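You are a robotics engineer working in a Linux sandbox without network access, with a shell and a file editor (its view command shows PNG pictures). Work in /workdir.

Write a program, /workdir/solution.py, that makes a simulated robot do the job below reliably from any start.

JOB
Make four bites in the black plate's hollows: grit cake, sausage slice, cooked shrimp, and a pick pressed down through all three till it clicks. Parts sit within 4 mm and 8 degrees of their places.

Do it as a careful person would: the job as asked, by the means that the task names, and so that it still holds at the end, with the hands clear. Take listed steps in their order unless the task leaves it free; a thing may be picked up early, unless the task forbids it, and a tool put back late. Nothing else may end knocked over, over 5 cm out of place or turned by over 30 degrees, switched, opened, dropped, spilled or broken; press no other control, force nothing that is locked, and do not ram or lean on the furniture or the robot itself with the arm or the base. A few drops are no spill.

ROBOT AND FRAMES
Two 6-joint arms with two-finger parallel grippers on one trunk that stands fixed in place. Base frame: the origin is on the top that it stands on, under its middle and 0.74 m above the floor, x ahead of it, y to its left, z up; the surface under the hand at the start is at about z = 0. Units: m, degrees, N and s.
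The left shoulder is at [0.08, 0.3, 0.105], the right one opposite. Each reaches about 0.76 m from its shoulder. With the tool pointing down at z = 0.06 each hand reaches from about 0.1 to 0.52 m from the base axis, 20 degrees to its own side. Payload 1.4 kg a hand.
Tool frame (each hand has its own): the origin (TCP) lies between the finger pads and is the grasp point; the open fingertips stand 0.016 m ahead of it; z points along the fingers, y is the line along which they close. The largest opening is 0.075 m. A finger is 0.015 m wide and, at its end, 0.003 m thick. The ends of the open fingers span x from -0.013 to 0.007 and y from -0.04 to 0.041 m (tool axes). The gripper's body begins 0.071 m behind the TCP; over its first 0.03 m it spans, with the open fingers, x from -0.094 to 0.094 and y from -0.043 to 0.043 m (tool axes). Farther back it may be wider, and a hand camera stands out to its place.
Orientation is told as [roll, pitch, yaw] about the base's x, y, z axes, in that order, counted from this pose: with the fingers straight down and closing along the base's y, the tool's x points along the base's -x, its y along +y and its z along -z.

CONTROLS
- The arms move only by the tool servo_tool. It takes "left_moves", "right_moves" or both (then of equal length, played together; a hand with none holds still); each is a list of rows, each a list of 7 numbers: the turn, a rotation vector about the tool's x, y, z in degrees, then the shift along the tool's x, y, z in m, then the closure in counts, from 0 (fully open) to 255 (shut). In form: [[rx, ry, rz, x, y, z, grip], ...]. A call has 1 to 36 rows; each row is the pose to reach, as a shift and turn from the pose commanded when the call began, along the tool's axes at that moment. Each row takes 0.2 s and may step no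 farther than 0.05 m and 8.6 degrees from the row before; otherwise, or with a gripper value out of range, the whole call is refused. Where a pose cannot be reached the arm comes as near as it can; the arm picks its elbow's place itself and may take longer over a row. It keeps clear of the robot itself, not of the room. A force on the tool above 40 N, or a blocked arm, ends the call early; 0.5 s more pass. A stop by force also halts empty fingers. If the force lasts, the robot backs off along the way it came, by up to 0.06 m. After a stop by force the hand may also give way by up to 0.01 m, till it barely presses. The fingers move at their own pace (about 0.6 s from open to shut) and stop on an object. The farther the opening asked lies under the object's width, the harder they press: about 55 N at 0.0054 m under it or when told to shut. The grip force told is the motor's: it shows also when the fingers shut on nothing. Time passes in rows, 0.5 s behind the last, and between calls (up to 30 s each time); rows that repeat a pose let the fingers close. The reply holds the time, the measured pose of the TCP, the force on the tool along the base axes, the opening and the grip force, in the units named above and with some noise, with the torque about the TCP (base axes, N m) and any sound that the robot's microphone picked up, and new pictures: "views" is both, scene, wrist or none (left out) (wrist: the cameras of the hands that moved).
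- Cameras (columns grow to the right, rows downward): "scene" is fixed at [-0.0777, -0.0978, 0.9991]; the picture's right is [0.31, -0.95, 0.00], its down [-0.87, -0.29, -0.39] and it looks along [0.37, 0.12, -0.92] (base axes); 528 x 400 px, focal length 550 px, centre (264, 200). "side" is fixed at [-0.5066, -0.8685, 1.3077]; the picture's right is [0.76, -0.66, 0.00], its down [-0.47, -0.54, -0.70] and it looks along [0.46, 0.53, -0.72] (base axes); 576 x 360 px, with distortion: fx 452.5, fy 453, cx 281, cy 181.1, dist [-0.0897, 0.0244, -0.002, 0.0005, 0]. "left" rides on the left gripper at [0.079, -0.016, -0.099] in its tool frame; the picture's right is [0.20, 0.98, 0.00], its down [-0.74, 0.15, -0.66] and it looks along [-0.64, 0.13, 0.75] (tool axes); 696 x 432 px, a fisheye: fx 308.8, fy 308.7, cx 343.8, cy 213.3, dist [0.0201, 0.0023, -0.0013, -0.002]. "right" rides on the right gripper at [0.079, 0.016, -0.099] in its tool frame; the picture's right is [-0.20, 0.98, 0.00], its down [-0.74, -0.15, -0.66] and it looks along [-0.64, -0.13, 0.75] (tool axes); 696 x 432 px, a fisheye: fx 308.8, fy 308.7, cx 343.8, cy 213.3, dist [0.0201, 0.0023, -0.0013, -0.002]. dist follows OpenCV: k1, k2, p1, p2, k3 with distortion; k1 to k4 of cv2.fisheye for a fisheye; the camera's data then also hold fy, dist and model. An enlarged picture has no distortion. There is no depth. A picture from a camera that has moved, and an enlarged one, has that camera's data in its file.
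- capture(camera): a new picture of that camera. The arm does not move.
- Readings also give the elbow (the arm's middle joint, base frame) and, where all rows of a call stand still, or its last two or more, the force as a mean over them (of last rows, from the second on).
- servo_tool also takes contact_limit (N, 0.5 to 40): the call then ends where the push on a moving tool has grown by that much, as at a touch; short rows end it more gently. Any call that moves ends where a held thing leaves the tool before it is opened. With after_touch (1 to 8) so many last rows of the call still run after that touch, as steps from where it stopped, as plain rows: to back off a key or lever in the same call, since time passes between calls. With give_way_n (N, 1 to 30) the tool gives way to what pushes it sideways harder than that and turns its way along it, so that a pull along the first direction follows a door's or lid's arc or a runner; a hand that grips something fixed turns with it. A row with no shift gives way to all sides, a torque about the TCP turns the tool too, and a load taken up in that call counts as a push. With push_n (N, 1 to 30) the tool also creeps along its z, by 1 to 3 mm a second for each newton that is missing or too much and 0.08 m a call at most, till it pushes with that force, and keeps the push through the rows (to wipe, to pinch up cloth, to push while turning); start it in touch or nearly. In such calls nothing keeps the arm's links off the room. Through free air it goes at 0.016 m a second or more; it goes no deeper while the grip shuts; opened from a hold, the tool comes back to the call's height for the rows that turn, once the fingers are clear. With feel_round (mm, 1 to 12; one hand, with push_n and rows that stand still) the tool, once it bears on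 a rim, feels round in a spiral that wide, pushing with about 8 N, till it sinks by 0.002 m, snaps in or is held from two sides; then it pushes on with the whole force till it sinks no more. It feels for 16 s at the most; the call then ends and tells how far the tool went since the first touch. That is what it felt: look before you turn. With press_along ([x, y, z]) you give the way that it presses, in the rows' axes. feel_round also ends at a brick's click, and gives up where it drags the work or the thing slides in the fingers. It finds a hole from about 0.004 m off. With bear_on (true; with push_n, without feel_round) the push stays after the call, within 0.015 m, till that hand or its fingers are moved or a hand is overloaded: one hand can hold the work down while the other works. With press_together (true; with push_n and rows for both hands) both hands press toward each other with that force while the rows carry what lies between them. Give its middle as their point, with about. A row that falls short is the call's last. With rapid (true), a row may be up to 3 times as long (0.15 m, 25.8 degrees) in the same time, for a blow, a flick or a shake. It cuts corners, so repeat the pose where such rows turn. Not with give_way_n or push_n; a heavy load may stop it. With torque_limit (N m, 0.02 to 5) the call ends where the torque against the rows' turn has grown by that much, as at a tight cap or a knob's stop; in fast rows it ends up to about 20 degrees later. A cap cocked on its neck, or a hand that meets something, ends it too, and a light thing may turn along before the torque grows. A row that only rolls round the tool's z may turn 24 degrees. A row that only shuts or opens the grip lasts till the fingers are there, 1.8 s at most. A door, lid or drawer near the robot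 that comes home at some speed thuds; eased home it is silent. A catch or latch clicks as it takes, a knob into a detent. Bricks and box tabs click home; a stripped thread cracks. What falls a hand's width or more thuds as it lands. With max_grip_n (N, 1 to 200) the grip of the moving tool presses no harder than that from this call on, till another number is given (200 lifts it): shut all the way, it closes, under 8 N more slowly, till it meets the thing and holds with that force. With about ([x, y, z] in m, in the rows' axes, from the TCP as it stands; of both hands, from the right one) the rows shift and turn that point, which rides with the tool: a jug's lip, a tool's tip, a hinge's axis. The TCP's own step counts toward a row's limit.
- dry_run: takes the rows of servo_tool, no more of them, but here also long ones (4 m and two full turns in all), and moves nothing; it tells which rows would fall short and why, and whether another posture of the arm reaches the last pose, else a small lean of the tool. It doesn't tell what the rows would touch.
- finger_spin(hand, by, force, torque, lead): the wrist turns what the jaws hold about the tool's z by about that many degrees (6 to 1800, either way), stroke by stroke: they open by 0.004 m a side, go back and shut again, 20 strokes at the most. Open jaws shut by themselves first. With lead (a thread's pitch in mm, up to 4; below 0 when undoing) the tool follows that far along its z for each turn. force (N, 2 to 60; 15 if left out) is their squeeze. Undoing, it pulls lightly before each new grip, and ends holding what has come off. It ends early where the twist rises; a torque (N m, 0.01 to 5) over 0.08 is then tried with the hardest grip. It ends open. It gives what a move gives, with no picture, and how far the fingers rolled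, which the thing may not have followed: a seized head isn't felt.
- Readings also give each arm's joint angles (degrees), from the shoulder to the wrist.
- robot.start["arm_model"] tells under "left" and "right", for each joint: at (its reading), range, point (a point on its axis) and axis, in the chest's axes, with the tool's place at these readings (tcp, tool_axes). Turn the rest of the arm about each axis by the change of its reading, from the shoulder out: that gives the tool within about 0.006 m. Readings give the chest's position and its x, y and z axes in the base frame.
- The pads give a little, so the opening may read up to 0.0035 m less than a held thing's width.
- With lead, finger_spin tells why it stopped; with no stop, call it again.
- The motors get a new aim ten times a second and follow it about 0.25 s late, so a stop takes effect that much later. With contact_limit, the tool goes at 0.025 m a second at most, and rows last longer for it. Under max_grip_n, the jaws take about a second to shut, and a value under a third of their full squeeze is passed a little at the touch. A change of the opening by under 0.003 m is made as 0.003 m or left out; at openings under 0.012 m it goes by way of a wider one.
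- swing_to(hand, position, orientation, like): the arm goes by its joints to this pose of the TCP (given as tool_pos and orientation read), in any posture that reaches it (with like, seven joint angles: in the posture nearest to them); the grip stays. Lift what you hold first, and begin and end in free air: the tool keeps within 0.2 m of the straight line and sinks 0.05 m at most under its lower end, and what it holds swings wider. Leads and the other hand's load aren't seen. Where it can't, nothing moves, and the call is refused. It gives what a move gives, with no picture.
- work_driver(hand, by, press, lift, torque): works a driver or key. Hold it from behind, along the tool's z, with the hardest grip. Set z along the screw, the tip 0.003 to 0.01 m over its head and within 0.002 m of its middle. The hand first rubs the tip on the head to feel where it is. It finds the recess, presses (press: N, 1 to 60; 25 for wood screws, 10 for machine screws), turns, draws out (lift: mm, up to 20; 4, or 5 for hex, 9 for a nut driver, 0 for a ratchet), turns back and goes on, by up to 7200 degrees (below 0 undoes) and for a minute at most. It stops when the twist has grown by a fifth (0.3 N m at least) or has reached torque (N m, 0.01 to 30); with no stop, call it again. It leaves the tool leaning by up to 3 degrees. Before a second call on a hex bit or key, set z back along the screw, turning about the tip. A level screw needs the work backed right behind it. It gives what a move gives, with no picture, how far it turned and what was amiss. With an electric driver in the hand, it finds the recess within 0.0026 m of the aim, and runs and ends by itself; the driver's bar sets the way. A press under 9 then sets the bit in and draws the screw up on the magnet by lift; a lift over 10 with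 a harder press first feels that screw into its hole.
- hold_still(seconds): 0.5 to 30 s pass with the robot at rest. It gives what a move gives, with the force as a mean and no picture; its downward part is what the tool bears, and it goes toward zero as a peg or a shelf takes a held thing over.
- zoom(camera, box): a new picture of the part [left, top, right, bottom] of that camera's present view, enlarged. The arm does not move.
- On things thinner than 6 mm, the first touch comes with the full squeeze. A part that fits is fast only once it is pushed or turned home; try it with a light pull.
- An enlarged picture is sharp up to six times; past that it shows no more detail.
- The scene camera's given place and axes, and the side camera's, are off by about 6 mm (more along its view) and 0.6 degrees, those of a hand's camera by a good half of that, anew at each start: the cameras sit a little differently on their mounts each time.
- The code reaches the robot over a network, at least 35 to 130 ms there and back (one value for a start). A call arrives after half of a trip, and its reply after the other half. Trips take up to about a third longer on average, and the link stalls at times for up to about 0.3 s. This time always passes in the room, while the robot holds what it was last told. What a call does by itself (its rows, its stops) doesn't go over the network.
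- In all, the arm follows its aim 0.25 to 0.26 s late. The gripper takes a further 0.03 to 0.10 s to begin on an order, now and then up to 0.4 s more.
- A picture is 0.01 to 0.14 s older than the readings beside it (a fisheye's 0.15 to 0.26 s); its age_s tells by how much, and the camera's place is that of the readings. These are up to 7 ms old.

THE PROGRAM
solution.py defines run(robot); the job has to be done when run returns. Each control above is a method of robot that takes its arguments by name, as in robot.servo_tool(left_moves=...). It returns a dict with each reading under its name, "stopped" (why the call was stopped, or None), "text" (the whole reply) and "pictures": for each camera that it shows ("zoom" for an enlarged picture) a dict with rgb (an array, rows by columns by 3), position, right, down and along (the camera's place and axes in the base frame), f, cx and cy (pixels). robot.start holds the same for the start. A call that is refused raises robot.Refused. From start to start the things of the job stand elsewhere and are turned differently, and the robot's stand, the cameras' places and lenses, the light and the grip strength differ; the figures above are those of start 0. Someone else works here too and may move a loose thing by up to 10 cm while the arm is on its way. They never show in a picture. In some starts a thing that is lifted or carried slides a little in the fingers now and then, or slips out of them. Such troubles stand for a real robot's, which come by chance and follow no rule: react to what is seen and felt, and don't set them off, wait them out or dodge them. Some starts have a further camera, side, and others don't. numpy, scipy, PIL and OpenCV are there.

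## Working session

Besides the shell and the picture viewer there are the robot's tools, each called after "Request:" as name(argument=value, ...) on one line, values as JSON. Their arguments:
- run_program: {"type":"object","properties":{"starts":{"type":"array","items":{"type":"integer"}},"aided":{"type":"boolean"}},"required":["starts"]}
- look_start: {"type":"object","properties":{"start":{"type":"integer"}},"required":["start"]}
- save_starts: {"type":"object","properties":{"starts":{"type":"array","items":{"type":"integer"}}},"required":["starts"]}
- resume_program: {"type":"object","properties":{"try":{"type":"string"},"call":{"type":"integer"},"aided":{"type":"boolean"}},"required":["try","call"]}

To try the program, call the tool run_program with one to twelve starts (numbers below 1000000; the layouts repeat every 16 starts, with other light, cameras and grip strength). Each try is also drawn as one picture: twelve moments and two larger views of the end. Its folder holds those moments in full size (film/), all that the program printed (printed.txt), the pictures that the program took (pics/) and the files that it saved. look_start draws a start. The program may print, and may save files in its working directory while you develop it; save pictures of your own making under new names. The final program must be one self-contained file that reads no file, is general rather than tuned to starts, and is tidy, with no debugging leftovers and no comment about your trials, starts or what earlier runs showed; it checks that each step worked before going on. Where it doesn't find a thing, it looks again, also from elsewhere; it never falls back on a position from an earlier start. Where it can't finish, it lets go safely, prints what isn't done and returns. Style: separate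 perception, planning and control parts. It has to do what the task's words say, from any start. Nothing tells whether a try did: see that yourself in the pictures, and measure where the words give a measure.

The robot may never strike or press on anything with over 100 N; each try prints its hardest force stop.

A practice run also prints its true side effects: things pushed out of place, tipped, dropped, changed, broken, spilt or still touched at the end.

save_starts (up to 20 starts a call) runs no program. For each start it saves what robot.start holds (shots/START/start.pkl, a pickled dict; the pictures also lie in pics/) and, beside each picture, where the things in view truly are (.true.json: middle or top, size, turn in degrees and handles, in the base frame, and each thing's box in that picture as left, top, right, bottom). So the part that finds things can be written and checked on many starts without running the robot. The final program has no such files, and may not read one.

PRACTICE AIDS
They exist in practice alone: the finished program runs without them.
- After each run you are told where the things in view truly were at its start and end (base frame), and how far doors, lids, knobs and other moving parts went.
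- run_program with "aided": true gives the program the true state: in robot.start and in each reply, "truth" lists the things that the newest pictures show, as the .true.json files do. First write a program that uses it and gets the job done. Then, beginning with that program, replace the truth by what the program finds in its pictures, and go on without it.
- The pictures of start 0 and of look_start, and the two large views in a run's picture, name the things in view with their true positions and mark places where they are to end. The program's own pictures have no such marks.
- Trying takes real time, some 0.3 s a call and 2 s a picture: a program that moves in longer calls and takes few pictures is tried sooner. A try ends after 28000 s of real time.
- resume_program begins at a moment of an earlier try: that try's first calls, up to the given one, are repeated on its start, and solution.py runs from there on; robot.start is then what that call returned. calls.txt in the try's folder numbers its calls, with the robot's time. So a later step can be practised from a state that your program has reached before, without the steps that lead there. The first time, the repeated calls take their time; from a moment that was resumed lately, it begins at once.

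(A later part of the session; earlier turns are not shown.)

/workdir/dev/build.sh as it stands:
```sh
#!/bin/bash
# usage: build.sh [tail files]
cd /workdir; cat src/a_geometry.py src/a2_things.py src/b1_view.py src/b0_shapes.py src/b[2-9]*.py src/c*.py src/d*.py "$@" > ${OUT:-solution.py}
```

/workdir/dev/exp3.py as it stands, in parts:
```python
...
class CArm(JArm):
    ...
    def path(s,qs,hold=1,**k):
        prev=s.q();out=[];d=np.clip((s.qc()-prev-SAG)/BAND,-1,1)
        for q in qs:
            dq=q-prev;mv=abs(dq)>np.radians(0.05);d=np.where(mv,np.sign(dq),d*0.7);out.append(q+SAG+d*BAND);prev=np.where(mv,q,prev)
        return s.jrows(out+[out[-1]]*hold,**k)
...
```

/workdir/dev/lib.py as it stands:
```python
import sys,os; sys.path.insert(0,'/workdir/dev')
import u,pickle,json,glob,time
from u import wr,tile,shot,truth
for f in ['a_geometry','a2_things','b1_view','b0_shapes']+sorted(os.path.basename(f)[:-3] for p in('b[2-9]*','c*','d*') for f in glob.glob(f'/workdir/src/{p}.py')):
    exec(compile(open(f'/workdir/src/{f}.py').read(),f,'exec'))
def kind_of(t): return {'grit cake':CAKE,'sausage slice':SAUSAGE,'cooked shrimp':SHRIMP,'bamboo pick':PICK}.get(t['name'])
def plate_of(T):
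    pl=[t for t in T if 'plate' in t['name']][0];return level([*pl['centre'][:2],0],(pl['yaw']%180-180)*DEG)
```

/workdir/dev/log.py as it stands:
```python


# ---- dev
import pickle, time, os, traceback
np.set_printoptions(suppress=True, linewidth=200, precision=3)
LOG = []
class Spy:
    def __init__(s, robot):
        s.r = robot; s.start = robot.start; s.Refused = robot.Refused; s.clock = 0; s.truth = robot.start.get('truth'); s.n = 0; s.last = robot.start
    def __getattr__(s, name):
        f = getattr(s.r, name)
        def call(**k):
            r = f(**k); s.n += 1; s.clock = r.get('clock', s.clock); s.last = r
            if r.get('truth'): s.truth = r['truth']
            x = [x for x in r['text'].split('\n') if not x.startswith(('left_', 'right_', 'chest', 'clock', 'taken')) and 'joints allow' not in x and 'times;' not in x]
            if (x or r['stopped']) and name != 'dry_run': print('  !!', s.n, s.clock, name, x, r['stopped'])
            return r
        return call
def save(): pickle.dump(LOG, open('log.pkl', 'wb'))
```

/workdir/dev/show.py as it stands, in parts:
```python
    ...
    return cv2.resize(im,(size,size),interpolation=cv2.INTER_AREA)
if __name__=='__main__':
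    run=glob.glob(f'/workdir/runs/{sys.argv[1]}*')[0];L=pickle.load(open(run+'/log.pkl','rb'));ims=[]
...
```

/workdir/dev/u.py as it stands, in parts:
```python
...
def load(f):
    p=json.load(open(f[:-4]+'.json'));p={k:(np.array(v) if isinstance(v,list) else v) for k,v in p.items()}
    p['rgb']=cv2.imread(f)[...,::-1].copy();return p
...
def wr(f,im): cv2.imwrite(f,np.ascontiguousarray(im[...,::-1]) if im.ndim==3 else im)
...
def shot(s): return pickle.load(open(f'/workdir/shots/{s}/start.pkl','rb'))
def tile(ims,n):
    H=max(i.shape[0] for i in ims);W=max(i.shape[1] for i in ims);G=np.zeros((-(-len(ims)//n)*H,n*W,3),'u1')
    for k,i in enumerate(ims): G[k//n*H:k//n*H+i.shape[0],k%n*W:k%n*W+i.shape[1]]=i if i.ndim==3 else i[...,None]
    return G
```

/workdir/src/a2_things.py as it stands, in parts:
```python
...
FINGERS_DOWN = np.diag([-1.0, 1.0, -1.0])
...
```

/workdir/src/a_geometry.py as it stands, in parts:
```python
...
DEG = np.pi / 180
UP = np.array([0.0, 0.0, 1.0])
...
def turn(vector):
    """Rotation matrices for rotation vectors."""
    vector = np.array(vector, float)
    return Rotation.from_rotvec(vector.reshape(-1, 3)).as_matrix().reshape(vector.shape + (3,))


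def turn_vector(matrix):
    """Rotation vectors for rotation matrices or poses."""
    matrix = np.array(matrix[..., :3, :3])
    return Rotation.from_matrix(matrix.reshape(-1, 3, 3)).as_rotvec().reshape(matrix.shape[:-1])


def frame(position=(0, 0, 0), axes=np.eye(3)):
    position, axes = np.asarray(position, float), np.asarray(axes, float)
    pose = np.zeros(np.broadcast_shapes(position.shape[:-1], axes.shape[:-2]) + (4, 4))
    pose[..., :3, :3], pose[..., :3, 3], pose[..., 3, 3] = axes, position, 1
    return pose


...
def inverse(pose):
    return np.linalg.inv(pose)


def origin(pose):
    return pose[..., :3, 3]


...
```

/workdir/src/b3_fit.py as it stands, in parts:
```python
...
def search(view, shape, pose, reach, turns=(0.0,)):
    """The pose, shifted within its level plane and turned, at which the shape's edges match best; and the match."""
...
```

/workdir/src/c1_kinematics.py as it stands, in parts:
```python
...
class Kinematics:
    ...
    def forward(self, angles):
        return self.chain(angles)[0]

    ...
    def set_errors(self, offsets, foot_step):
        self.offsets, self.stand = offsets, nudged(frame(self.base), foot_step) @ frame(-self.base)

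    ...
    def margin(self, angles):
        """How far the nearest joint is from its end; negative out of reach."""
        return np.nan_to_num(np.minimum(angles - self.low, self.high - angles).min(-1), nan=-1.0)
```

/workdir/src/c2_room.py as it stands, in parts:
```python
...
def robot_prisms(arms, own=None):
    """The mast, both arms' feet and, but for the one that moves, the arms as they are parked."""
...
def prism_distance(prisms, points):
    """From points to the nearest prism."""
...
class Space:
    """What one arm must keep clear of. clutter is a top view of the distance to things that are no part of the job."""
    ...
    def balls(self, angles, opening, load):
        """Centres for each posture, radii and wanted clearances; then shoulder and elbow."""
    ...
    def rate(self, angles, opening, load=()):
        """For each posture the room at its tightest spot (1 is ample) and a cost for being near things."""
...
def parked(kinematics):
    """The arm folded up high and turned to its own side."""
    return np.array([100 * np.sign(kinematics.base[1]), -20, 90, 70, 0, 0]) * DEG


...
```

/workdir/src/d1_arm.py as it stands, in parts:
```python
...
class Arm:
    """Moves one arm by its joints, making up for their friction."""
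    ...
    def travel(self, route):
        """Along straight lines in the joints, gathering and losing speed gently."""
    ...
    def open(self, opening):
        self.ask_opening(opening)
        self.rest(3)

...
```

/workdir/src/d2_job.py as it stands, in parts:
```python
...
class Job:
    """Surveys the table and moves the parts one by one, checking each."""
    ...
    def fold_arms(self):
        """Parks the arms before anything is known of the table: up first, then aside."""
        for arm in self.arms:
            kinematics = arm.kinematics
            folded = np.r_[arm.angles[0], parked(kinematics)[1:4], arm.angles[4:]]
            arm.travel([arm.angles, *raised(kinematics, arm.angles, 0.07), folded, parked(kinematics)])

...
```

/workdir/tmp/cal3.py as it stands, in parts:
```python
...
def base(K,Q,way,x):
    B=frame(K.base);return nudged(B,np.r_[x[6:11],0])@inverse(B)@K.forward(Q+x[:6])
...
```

View /workdir/tmp/a.png

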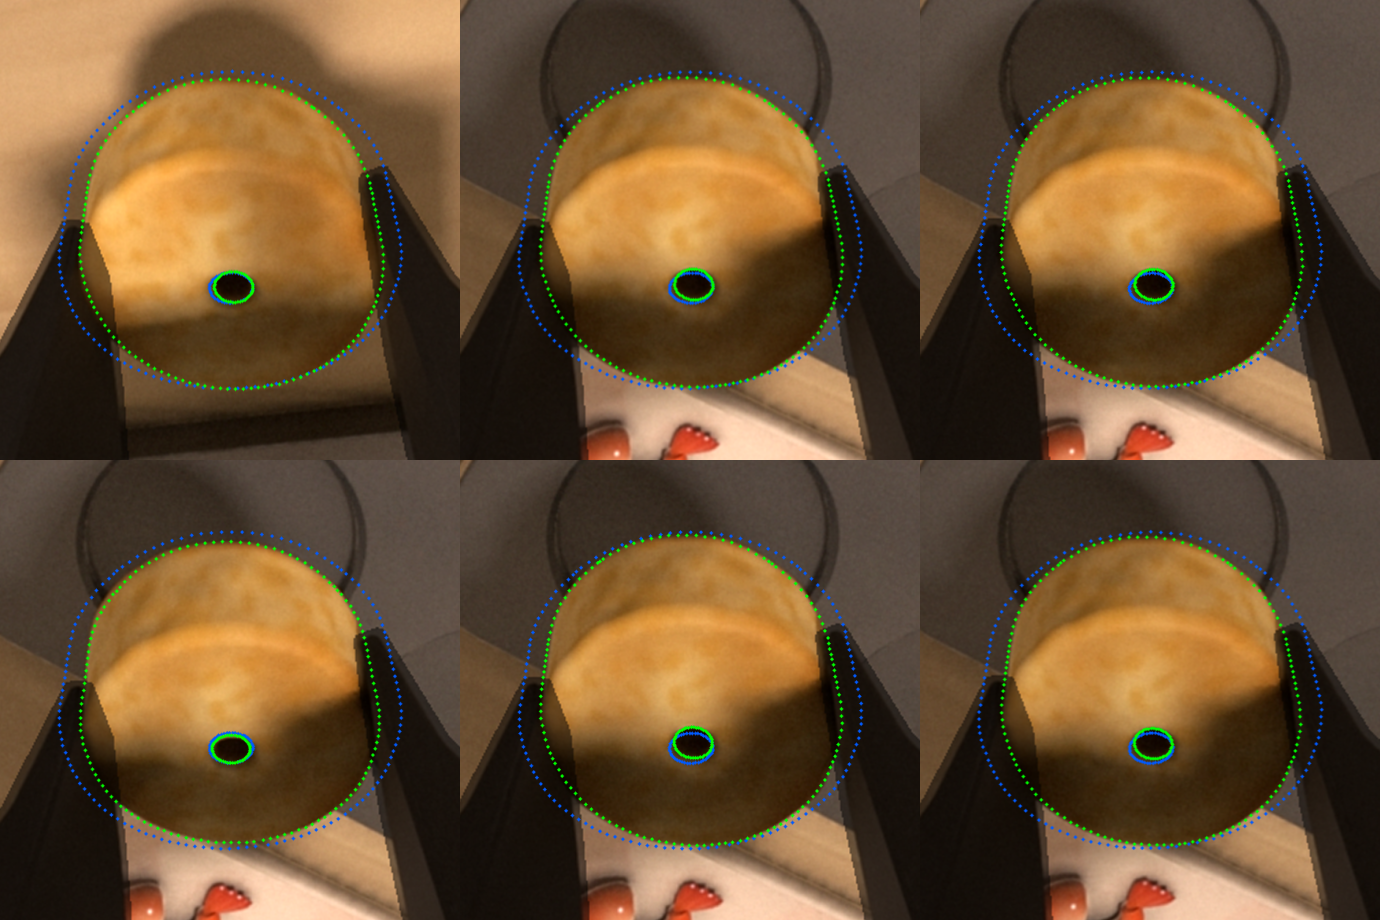

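```bash
cd /workdir; grep -E "MOVE|SETBACK|PLACED" runs/020_start0/trace.txt | tail -28 | head -8 | cut -c1-120; cat tmp/dry.py | cut -c1-250; cat runs/019_start15/printed.txt | cut -c1-300 | head -5; sed -n '/^# ---- dev/,$p' runs/019_start15/solution.py | tail -n +18 | cut -c1-240
```

```text
449 580 MOVE grit cake left [0.005 0.150 -0.001] -> 1 cost 0.6 lean 10
452 586 SETBACK the left arm stopped: out of reach
648 659 MOVE grit cake left [0.005 0.150 -0.001] -> 0 cost 0.6 lean 10
651 672 SETBACK the left arm stopped: out of reach
854 743 MOVE grit cake left [0.005 0.150 -0.001] -> 1 cost 0.6 lean 10
855 755 SETBACK the left arm stopped: out of reach
977 792 MOVE grit cake left [0.005 0.150 -0.001] -> 1 cost 0.6 lean 10
979 810 SETBACK the left arm stopped: out of reach
import sys,re; sys.path.insert(0,"/workdir/dev")
from lib import *
class R: start=shot(15)
a=Arm(R,'left');K=a.kinematics;sp=Space(K,robot_prisms([K.base],K.base))
for lean,spin,z,rs,P,t in pickle.load(open('runs/019_start15/log.pkl','rb')):
    m=re.search(r'\(row (\d+): ([^;]*); short by ([\d.]+)',t)
    if not m: print(lean,spin,z,t[:60]);continue
    i=int(m[1])-1;Q=K.inverse(P);Qr=Q-K.sag(Q);room=sp.rate(Qr,0.057)[0];mine=rs[np.argmax(room<0.0)]
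    ce,ra,wa,_=sp.balls(Qr[i][None],0.057,());d=(prism_distance(sp.prisms,ce)-ra)[0];b=d.argmin()
    print(lean,spin,z,'stops at %.3f'%rs[i],m[2][14:],m[3],'| mine %.3f room there %.2f'%(mine,room[i]),b,(ce[0,b]-K.base).round(3),(Q[i]/DEG).round()[1:4])
left hand would fall short: row 6, 7, 8, 9, 10, 11, 12, 13, 14, 15, 16, 17, 18, 19, 20, 21, 22, 23, 24, 25, 26, 27, 28, 29, 30, 31, 32, 33, 34, 35, 36 (row 6: the arm would meet the robot's body; short by 0.007 m and 0.0 degrees; no clear posture reaches the last pose from here)
def run(robot):
    a=Arm(robot,'left');K=a.kinematics;a.take_aim();first=True
    for lean,spin,z in [(l,s,z) for z in(0.018,0.065) for l,s in((0,0),(-10,0),(-20,0),(-30,0),(-35,0),(-10,25),(-20,25),(-30,25),(-35,25),(-20,-25),(-30,-25),(-35,-25),(-20,45),(-30,45),(-30,-45),(0,45),(0,90),(-30,90))]:
        R=turn([0,0,spin*DEG])@turn([0,-lean*DEG,0])@FINGERS_DOWN;rs=np.r_[0.3,0.22,np.linspace(0.17,0.038,34)]
        P=frame(K.base+np.outer(rs,[1,0,0])+z*UP,R);P[0,2,3]=0.1;st=inverse(K.forward(a.aim))@P
        r=robot.dry_run(left_moves=[[*(turn_vector(s)/DEG).tolist(),*origin(s).tolist(),60] for s in st])
        LOG.append((lean,spin,z,rs,P,r['text']))
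        if first: print(r['text'][:900]);first=False
    save()
```

```bash
cd /workdir; python - <<'E'
import sys; sys.path.insert(0,"/workdir/dev")
from u import *
wr('tmp/a.png',cv2.resize(shot(0)['pictures']['side']['rgb'],None,fx=2,fy=2,interpolation=cv2.INTER_CUBIC))
E
```

```text
(no output)
```

View /workdir/runs/020_start0/film.png

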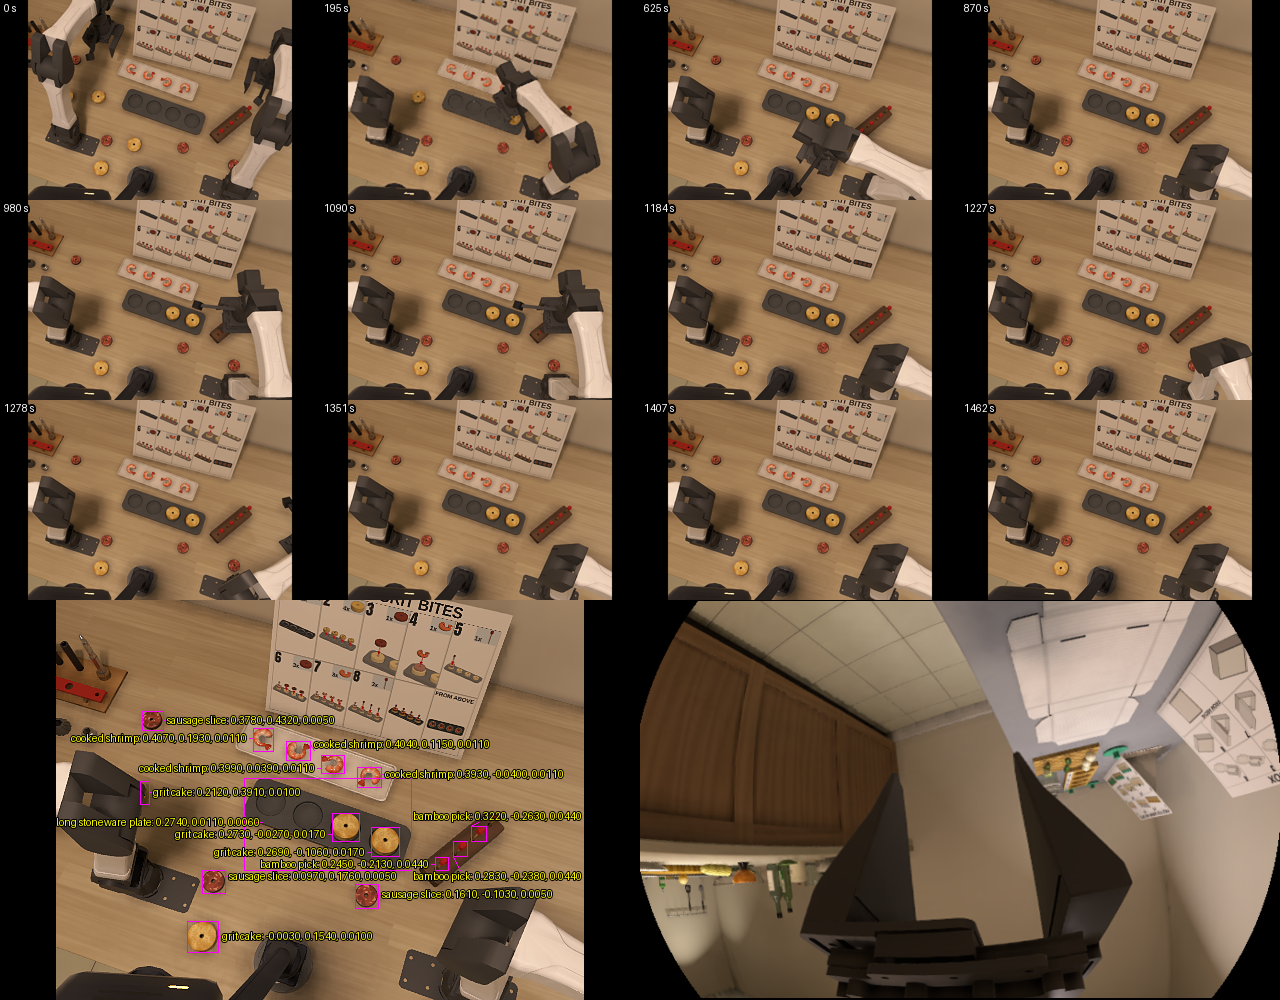

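```bash
cd /workdir; cat > tmp/tail.py <<'E'
def run(robot):
    j=Job(robot);j.fold_arms();rng=np.random.default_rng(1)
    for a in j.arms:
        K=a.kinematics;side=np.sign(K.base[1]);home=parked(K);home[0]=0;a.travel([a.angles,home]);n=0
        while n<260:
            radial=n%3==2
            r=rng.uniform(0.13,0.42);z=rng.choice([0.015,0.06,rng.uniform(0.06,0.3)]);lean=rng.uniform(-35,45);spin=rng.uniform(-115,115)
            R=turn([0,0,spin*DEG])@turn([0,-lean*DEG,0])@FINGERS_DOWN
            if radial:
                az=rng.uniform(-30,120)*DEG*side;rs=np.linspace(0.27,0.05,33);Q=K.inverse(frame(K.base+np.outer(rs,[1,0,0])+min(z,0.12)*UP,R));Q[:,0]+=az
                Q=Q[np.logical_and.accumulate(K.margin(Q)>3*DEG)]
                if len(Q)<8: continue
            else:
                q=K.inverse(frame(K.base+[r,0,z],R))
                if K.margin(q)<3*DEG: continue
                Q=np.tile(q,(33,1));Q[:,0]=np.linspace(-35,-125,33)*DEG*side
            if Space(K,[]).rate(Q[:1],0.06)[0][0]<0.3: continue
            Q=np.vstack([np.linspace(a.aim,Q[0],4)[1:3],Q]);st=inverse(K.forward(a.aim))@K.forward(Q);g=int(rng.choice([30,80,200]))
            try: t=robot.dry_run(**{a.name+'_moves':[[*(turn_vector(s)/DEG).tolist(),*origin(s).tolist(),g] for s in st]})['text']
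            except robot.Refused as e: t='refused '+str(e)
            LOG.append((a.name,radial,Q,g,t));n+=1
        a.travel([a.angles,parked(K)])
    save()
E
dev/build.sh dev/log.py tmp/tail.py
```

```text
(no output)
```

Request:
run_program(starts=[0])

```text
start 0: the program ran to its end; ended at 71 s after 528 calls; force stops 0; side effects: none; picture: runs/021_start0/film.png
truly, at the start (base frame, m): long stoneware plate middle [0.274, 0.011, 0.006], turned -92.0 degrees; grit cake middle [0.212, 0.391, 0.01], turned 170.0 degrees; sausage slice middle [0.097, 0.176, 0.005], turned -150.0 degrees; cooked shrimp middle [0.407, 0.193, 0.011], turned -83.0 degrees; grit cake middle [0.114, 0.072, 0.01], turned 99.0 degrees; sausage slice middle [0.378, 0.432, 0.005], turned -38.0 degrees; cooked shrimp middle [0.404, 0.115, 0.011], turned 7.0 degrees; grit cake middle [0.249, 0.272, 0.01], turned -54.0 degrees; sausage slice middle [0.161, -0.103, 0.005], turned -109.0 degrees; cooked shrimp middle [0.399, 0.039, 0.011], turned 122.0 degrees; grit cake middle [-0.003, 0.154, 0.01], turned -169.0 degrees; sausage slice middle [0.157, -0.295, 0.005], turned -13.0 degrees; cooked shrimp middle [0.393, -0.04, 0.011], turned -163.0 degrees; bamboo pick middle [0.245, -0.213, 0.044], turned -123.0 degrees; bamboo pick middle [0.283, -0.238, 0.044], turned -123.0 degrees; bamboo pick middle [0.322, -0.263, 0.044], turned -123.0 degrees
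truly, at the end (base frame, m): long stoneware plate middle [0.274, 0.011, 0.006], turned -92.0 degrees; grit cake middle [0.212, 0.391, 0.01], turned 170.0 degrees; sausage slice middle [0.097, 0.176, 0.005], turned -150.0 degrees; cooked shrimp middle [0.407, 0.193, 0.011], turned -83.0 degrees; grit cake middle [0.114, 0.072, 0.01], turned 99.0 degrees; sausage slice middle [0.378, 0.432, 0.005], turned -38.0 degrees; cooked shrimp middle [0.404, 0.115, 0.011], turned 7.0 degrees; grit cake middle [0.249, 0.272, 0.01], turned -54.0 degrees; sausage slice middle [0.161, -0.103, 0.005], turned -109.0 degrees; cooked shrimp middle [0.399, 0.039, 0.011], turned 122.0 degrees; grit cake middle [-0.003, 0.154, 0.01], turned -169.0 degrees; sausage slice middle [0.157, -0.295, 0.005], turned -13.0 degrees; cooked shrimp middle [0.393, -0.04, 0.011], turned -163.0 degrees; bamboo pick middle [0.245, -0.213, 0.044], turned -123.0 degrees; bamboo pick middle [0.283, -0.238, 0.044], turned -123.0 degrees; bamboo pick middle [0.322, -0.263, 0.044], turned -123.0 degrees
```

```bash
cd /workdir; export OMP_NUM_THREADS=1; cat > tmp/dry2.py <<'E'
import sys,re; sys.path.insert(0,"/workdir/dev")
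from lib import *
from collections import Counter
class R: start=shot(0)
A={h:Arm(R,h).kinematics for h in('left','right')}
for K in A.values(): K.set_errors(np.zeros(6),np.zeros(6));K.true=lambda q:q
D=[];C=Counter()
for h,radial,Q,g,t in pickle.load(open('runs/021_start0/log.pkl','rb')):
    m=re.search(r'\(row (\d+): ([^;]*); short by ([\d.]+)',t);C[h,radial,m[2] if m else t[:40]]+=1
    if m and 'body' in m[2] and int(m[1])>3: D.append((h,radial,Q[2:],g,int(m[1])-3))
    elif not m and 'refused' not in t: D.append((h,radial,Q[2:],g,None))
if __name__=='__main__':
  for k,v in C.items(): print(k,v)
  import matplotlib; matplotlib.use('Agg'); import matplotlib.pyplot as plt
  fig,ax=plt.subplots(1,3,figsize=(15,6))
  for h,radial,Q,g,i in D:
    if i is None: continue
    K=A[h];sp=Space(K,[]);ce,ra,wa,(sh,el)=sp.balls(Q[i][None],0.075*(1-g/255),());ce=ce[0]
    pr=robot_prisms(list(A.values()),K)[:3];d=prism_distance(pr,ce)-ra;b=d.argmin()
    up=(el-sh)[0];fs=ce[:-4]-sh;du=np.linalg.norm(fs-np.clip(fs@up/(up@up),0,1)[:,None]*up,axis=1)-ra[:-4];bu=du.argmin()
    ax[0].plot(d[b]*1e3,du[bu]*1e3,'r.' if radial else 'b.')
    if not radial and du[bu]>0.06: ax[1].text(d[b]*1e3,ce[b,2],str(b),fontsize=8,color='b' if h=='left' else 'g');ax[1].plot(d[b]*1e3,ce[b,2],'k.',ms=1)
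    if d[b]>0.08: ax[2].text(du[bu]*1e3,(fs[bu]@up)/np.linalg.norm(up),str(bu),fontsize=8);ax[2].plot(du[bu]*1e3,(fs[bu]@up)/np.linalg.norm(up),'k.',ms=1)
  ax[0].set_xlabel('gap to mast');ax[0].set_ylabel('ball surface to upper arm axis');[a.grid() for a in ax];plt.tight_layout();plt.savefig('tmp/a.png',dpi=90)
E
python tmp/dry2.py
```

```text
('right', False, "the arm would meet the robot's body") 146
('right', True, "the arm would meet the robot's body") 62
('right', False, 'the arm would meet the other arm') 2
('right', True, 'every row is in reach') 21
('right', False, 'every row is in reach') 20
('right', True, 'joint 6 at its end (1 is at the shoulder)') 3
('right', False, 'joint 4 at its end (1 is at the shoulder)') 3
('right', False, 'joint 6 at its end (1 is at the shoulder)') 3
('left', False, "the arm would meet the robot's body") 155
('left', True, 'joint 6 at its end (1 is at the shoulder)') 1
('left', False, 'every row is in reach') 12
('left', True, "the arm would meet the robot's body") 62
('left', False, 'joint 6 at its end (1 is at the shoulder)') 4
('left', True, 'every row is in reach') 22
('left', False, 'the arm would meet the other arm') 1
('left', False, 'joint 4 at its end (1 is at the shoulder)') 2
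('left', True, 'joint 4, 6 at its end (1 is at the shoulder)') 1Traceback (most recent call last):
  File "/workdir/tmp/dry2.py", line 14, in <module>
    import matplotlib; matplotlib.use('Agg'); import matplotlib.pyplot as plt
    ^^^^^^^^^^^^^^^^^
ModuleNotFoundError: No module named 'matplotlib'
```

View /workdir/tmp/a.png

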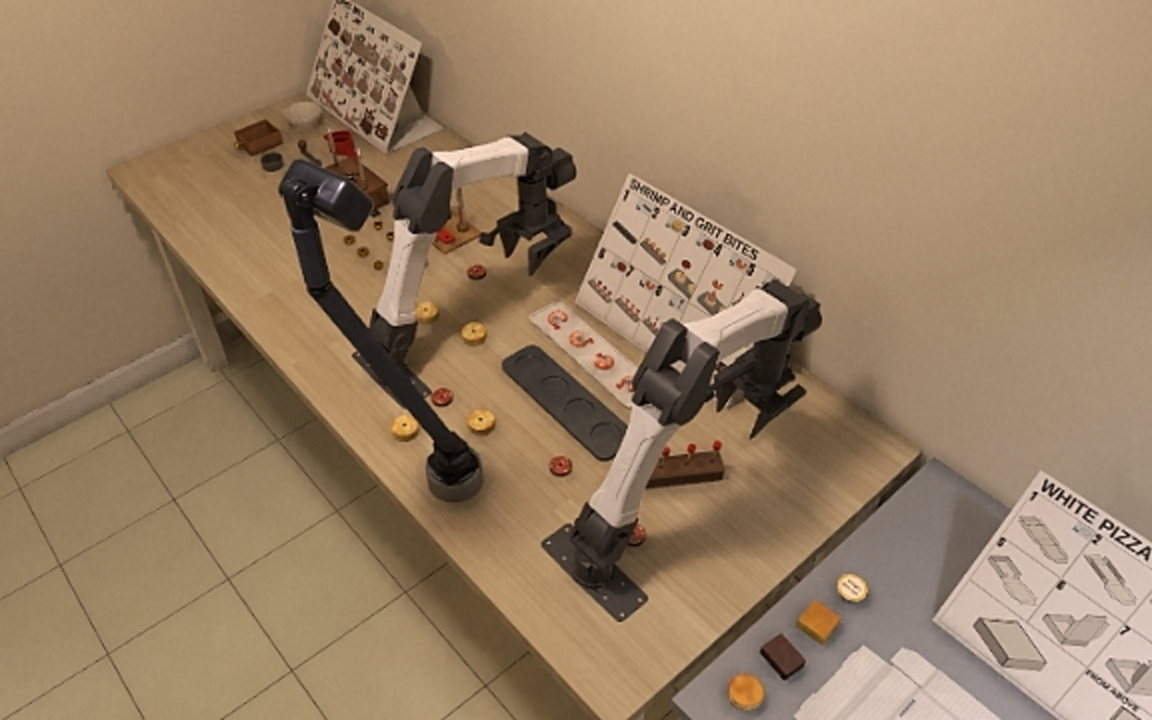

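```bash
cd /workdir; export OMP_NUM_THREADS=1; python - <<'E'
s=open('tmp/dry2.py').read()
s=s[:s.index("if __name__")]+'''
def B(h,q,g):
    K=A[h];ce,ra,wa,(sh,el)=Space(K,[]).balls(q[None],0.075*(1-g/255),());return ce[0],ra,sh[0],el[0]
if __name__=='__main__':
  M=[];Uo=[]
  for h,radial,Q,g,i in D:
    if i is None: continue
    ce,ra,sh,el=B(h,(Q[i]+Q[i-1])/2,g)
    pr=robot_prisms(list(A.values()),A[h])[:3];d=prism_distance(pr,ce)-ra;b=d.argmin()
    up=(el-sh);fs=ce[:-4]-sh;du=np.linalg.norm(fs-np.clip(fs@up/(up@up),0,1)[:,None]*up,axis=1)-ra[:-4];bu=du.argmin()
    if not radial and du[bu]>0.06: M.append((b if b>25 else b%13,d[b]*1e3,ce[b,2],g))
    if d[b]>0.08: Uo.append((bu if bu>25 else bu%13,du[bu]*1e3,(fs[bu]@up)/np.linalg.norm(up),g))
  for name,X in(('mast',np.array(M)),('upper',np.array(Uo))):
    print(name,len(X))
    for b in np.unique(X[:,0]): x=X[X[:,0]==b];print(' ball',int(b),len(x),np.percentile(x[:,1],[0,10,50,90,100]).round(),'z',np.percentile(x[:,2],[10,50,90]).round(2))
    for g in(30,80,200): x=X[(X[:,3]==g)&(X[:,0]<13)];print(' g',g,len(x),np.percentile(x[:,1],[0,10,50,90,100]).round())
  X=np.array(M)
  for z in np.arange(0,.45,.05): x=X[(X[:,2]>z)&(X[:,2]<=z+.05)];len(x) and print('z %.2f'%z,len(x),np.percentile(x[:,1],[0,10,50,90,100]).round())
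'''
open('tmp/dry2.py','w').write(s)
E
python tmp/dry2.py
```

```text
mast 290
 ball 0 29 [-24.  -6.  -2.   7. 114.] z [0.05 0.05 0.09]
 ball 1 7 [-8. -7.  1. 17. 24.] z [0.05 0.05 0.12]
 ball 2 2 [22. 23. 24. 26. 27.] z [0.06 0.06 0.06]
 ball 3 8 [-13. -11.  -7.  79. 121.] z [0.07 0.09 0.11]
 ball 4 5 [-6. -4.  4. 17. 18.] z [0.1  0.11 0.12]
 ball 5 8 [-11. -11.  -5.  18.  24.] z [0.09 0.09 0.13]
 ball 6 10 [-19. -12.  -4.   0.   2.] z [0.1  0.1  0.11]
 ball 8 19 [-13.  -8.  -2.   9.  11.] z [0.11 0.11 0.12]
 ball 9 55 [-17. -13.  -2.  14.  35.] z [0.12 0.12 0.24]
 ball 10 17 [-17. -15.  -4.   9.  16.] z [0.11 0.13 0.25]
 ball 11 50 [-23. -19.  -3.  32.  87.] z [0.08 0.11 0.16]
 ball 12 5 [-12. -10.  -2.  74. 118.] z [0.1  0.13 0.2 ]
 ball 26 8 [-10.  -9.  -7.  -1.   3.] z [0.12 0.14 0.27]
 ball 30 4 [-28. -26. -21.  -8.  -4.] z [0.15 0.16 0.22]
 ball 31 32 [-27. -20.  -8.   6. 125.] z [0.1  0.14 0.22]
 ball 32 24 [-25. -16.  -1.  49.  55.] z [0.15 0.2  0.31]
 ball 34 6 [-21. -21. -19.  -5.  -1.] z [0.3  0.31 0.31]
 ball 35 1 [-26. -26. -26. -26. -26.] z [0.3 0.3 0.3]
 g 30 66 [-23. -15.  -5.   2.  38.]
 g 80 79 [-21. -12.  -3.   7.  62.]
 g 200 70 [-24.  -9.   7.  24. 121.]
upper 127
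 ball 2 9 [45. 45. 48. 68. 74.] z [-0.03 -0.02 -0.02]
 ball 4 1 [60. 60. 60. 60. 60.] z [-0.02 -0.02 -0.02]
 ball 6 5 [49. 51. 57. 62. 62.] z [-0.03 -0.02 -0.01]
 ball 9 55 [30. 39. 57. 81. 98.] z [-0.03 -0.01  0.  ]
 ball 10 11 [32. 34. 54. 77. 81.] z [-0.03 -0.01 -0.  ]
 ball 30 2 [38. 39. 41. 43. 43.] z [-0.01  0.01  0.03]
 ball 31 44 [25. 28. 38. 50. 94.] z [-0.02  0.07  0.09]
 g 30 27 [30. 33. 47. 55. 60.]
 g 80 17 [35. 42. 48. 58. 63.]
 g 200 37 [46. 56. 64. 84. 98.]
z 0.00 21 [ -6.  -5.  -2.   7. 114.]
z 0.05 50 [-24. -19.  -7.   8. 121.]
z 0.10 145 [-27. -13.  -3.  18. 118.]
z 0.15 26 [-28. -18.  -2.  31. 125.]
z 0.20 24 [-23. -12.   2.  26.  44.]
z 0.25 12 [-26. -20.  -7.   6.  55.]
z 0.30 10 [-25. -22.  -9.  -2.  -1.]
z 0.35 2 [-24. -23. -18. -14. -13.]
```

```bash
cd /workdir; export OMP_NUM_THREADS=1; sed -i 's/0.075\*(1-g\/255),());return/0.075,());return/' tmp/dry2.py; cat >> tmp/dry2.py <<'E'
  for h,radial,Q,g,i in D:
    if i is None: continue
    ce,ra,sh,el=B(h,(Q[i]+Q[i-1])/2,g);d=prism_distance(robot_prisms(list(A.values()),A[h])[:3],ce)-ra
    up=(el-sh);fs=ce[:-4]-sh;du=np.linalg.norm(fs-np.clip(fs@up/(up@up),0,1)[:,None]*up,axis=1)-ra[:-4]
    if d.min()>0.025 and du.min()>0.058: print(h,radial,i,(Q[i]/DEG).round(),'mast',d.argmin(),(d.min()*1e3).round(),ce[d.argmin()].round(2),'upper',du.argmin(),(du.min()*1e3).round(),(ce[du.argmin()]-A[h].base).round(3))
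E
python tmp/dry2.py
```

```text
mast 284
 ball 0 32 [-11.  -5.  -2.   2.   3.] z [0.05 0.05 0.05]
 ball 1 10 [-11.  -9.  -0.  16.  25.] z [0.05 0.05 0.11]
 ball 2 3 [-13. -12. -11.  -8.  -7.] z [0.08 0.09 0.1 ]
 ball 3 8 [-13. -12.  -6.  22.  60.] z [0.09 0.09 0.11]
 ball 4 2 [-8. -8. -8. -8. -8.] z [0.1  0.11 0.11]
 ball 5 2 [-4. -4. -4. -4. -3.] z [0.09 0.09 0.09]
 ball 6 18 [-15. -13.  -9.  -4.  -3.] z [0.1 0.1 0.1]
 ball 7 5 [-9. -9. -7. -3. -2.] z [0.1  0.11 0.11]
 ball 8 21 [-17. -13.  -6.   2.  34.] z [0.1  0.11 0.12]
 ball 9 37 [-28. -17.  -9.  -2.  10.] z [0.12 0.12 0.27]
 ball 10 17 [-25. -23. -13.  -6.  27.] z [0.1  0.12 0.25]
 ball 11 52 [-33. -27. -12.  13.  36.] z [0.09 0.11 0.2 ]
 ball 12 6 [-12. -12.   1.  17.  25.] z [0.1  0.12 0.24]
 ball 26 10 [-10.  -9.  -5.   4.  16.] z [0.12 0.15 0.25]
 ball 30 5 [-28. -26. -19.  -7.  -4.] z [0.14 0.16 0.21]
 ball 31 32 [-27. -20.  -8.   2.   9.] z [0.1  0.14 0.22]
 ball 32 18 [-25. -20.  -3.  39.  55.] z [0.15 0.2  0.32]
 ball 34 5 [-21. -21. -20.  -7.  -1.] z [0.3  0.31 0.31]
 ball 35 1 [-26. -26. -26. -26. -26.] z [0.3 0.3 0.3]
 g 30 66 [-27. -17.  -6.   2.  36.]
 g 80 78 [-33. -17.  -9.   5.  60.]
 g 200 69 [-28. -21.  -7.   6.  27.]
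upper 126
 ball 2 10 [42. 44. 47. 48. 49.] z [-0.03 -0.02 -0.02]
 ball 4 4 [47. 47. 48. 64. 70.] z [-0.03 -0.03 -0.02]
 ball 6 5 [45. 46. 48. 53. 55.] z [-0.03 -0.03 -0.02]
 ball 9 52 [24. 30. 42. 58. 78.] z [-0.01 -0.01  0.01]
 ball 10 10 [28. 28. 35. 51. 54.] z [-0.01 -0.    0.  ]
 ball 30 3 [38. 39. 43. 46. 47.] z [-0.01  0.01  0.03]
 ball 31 42 [25. 27. 37. 50. 64.] z [-0.02  0.06  0.09]
 g 30 28 [26. 29. 45. 53. 70.]
 g 80 17 [24. 33. 38. 49. 52.]
 g 200 36 [28. 31. 46. 71. 78.]
z 0.00 27 [-7. -6. -2.  2.  3.]
z 0.05 59 [-33. -22. -10.  -1.  25.]
z 0.10 124 [-27. -17.  -9.   9.  60.]
z 0.15 27 [-28. -18.  -6.   7.  53.]
z 0.20 24 [-28. -17.  -6.  20.  33.]
z 0.25 13 [-26. -22. -11.  -3.  55.]
z 0.30 8 [-25. -22. -18.  -2.  -1.]
z 0.35 2 [-24. -23. -18. -14. -13.]
right True 19 [-89. -14. 121.  82.   8. -42.] mast 37 228.0 [ 0.06 -0.26  0.36] upper 22 70.0 [-0.005 -0.106  0.121]
right True 20 [-110.  -20.  123.   80.    2.  -34.] mast 37 219.0 [ 0.08 -0.24  0.35] upper 22 77.0 [-0.065 -0.091  0.124]
right True 18 [-65.  -3. 118.  84. -16.  38.] mast 37 273.0 [ 0.06 -0.31  0.37] upper 9 78.0 [ 0.047 -0.106  0.115]
right False 23 [100. -25. 124.  78.  20.  82.] mast 23 27.0 [ 0.   -0.08  0.14] upper 9 65.0 [-0.026  0.097  0.124]
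right True 18 [-114.    3.  118.   86.   22.  -36.] mast 37 289.0 [ 0.04 -0.33  0.37] upper 22 75.0 [-0.036 -0.107  0.108]
right False 14 [ 74.  11.  95.  85.  33. 110.] mast 14 25.0 [0.08 0.03 0.05] upper 11 173.0 [0.001 0.223 0.158]
right False 17 [83. 35. 60. 90. 31. 99.] mast 8 34.0 [0.05 0.07 0.12] upper 33 209.0 [0.063 0.419 0.299]
right False 15 [ 77.  -2.  91.  95.  17. 105.] mast 16 60.0 [ 0.1  -0.01  0.13] upper 11 152.0 [0.    0.185 0.212]
right False 16 [ 80.   0. 116.  87. -13.  27.] mast 32 53.0 [ 0.11 -0.03  0.16] upper 31 66.0 [0.072 0.072 0.196]
right False 27 [111. -29. 129.  66.  35.  67.] mast 32 33.0 [-0.01 -0.09  0.23] upper 9 87.0 [-0.087  0.085  0.118]
right True 24 [-62.   0. 118.  89.  10. -19.] mast 37 288.0 [ 0.07 -0.32  0.37] upper 17 70.0 [ 0.044 -0.08   0.076]
right True 20 [-98. -27. 125.  78.  -3. -37.] mast 37 188.0 [ 0.07 -0.21  0.34] upper 22 72.0 [-0.049 -0.094  0.126]
left True 26 [ 53.  -6. 122.  89.  -8.  17.] mast 37 261.0 [0.06 0.3  0.37] upper 31 59.0 [0.087 0.012 0.196]
left False 28 [-114.  -31.  115.   91.  -11.  -67.] mast 32 55.0 [-0.02  0.11  0.29] upper 22 69.0 [-0.041 -0.066  0.178]
left False 14 [ -74.  -17.  119.   84.  -20. -108.] mast 11 36.0 [0.04 0.06 0.15] upper 23 79.0 [ 0.016 -0.11   0.137]
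left True 19 [ 92.   3. 112.  87.  10. -22.] mast 37 296.0 [0.06 0.34 0.37] upper 31 64.0 [-0.048  0.095  0.195]
left False 31 [-122.  -25.  124.   70.  -18.  -59.] mast 32 27.0 [-0.06  0.1   0.24] upper 22 88.0 [-0.09  -0.084  0.124]
left False 13 [ -72.   -8.  112.   80.  -10. -112.] mast 11 36.0 [0.08 0.03 0.14] upper 24 112.0 [ 0.024 -0.144  0.139]
left False 14 [ -74.   -8.  112.   81.  -15. -107.] mast 11 27.0 [0.07 0.02 0.14] upper 24 118.0 [ 0.004 -0.151  0.144]
```

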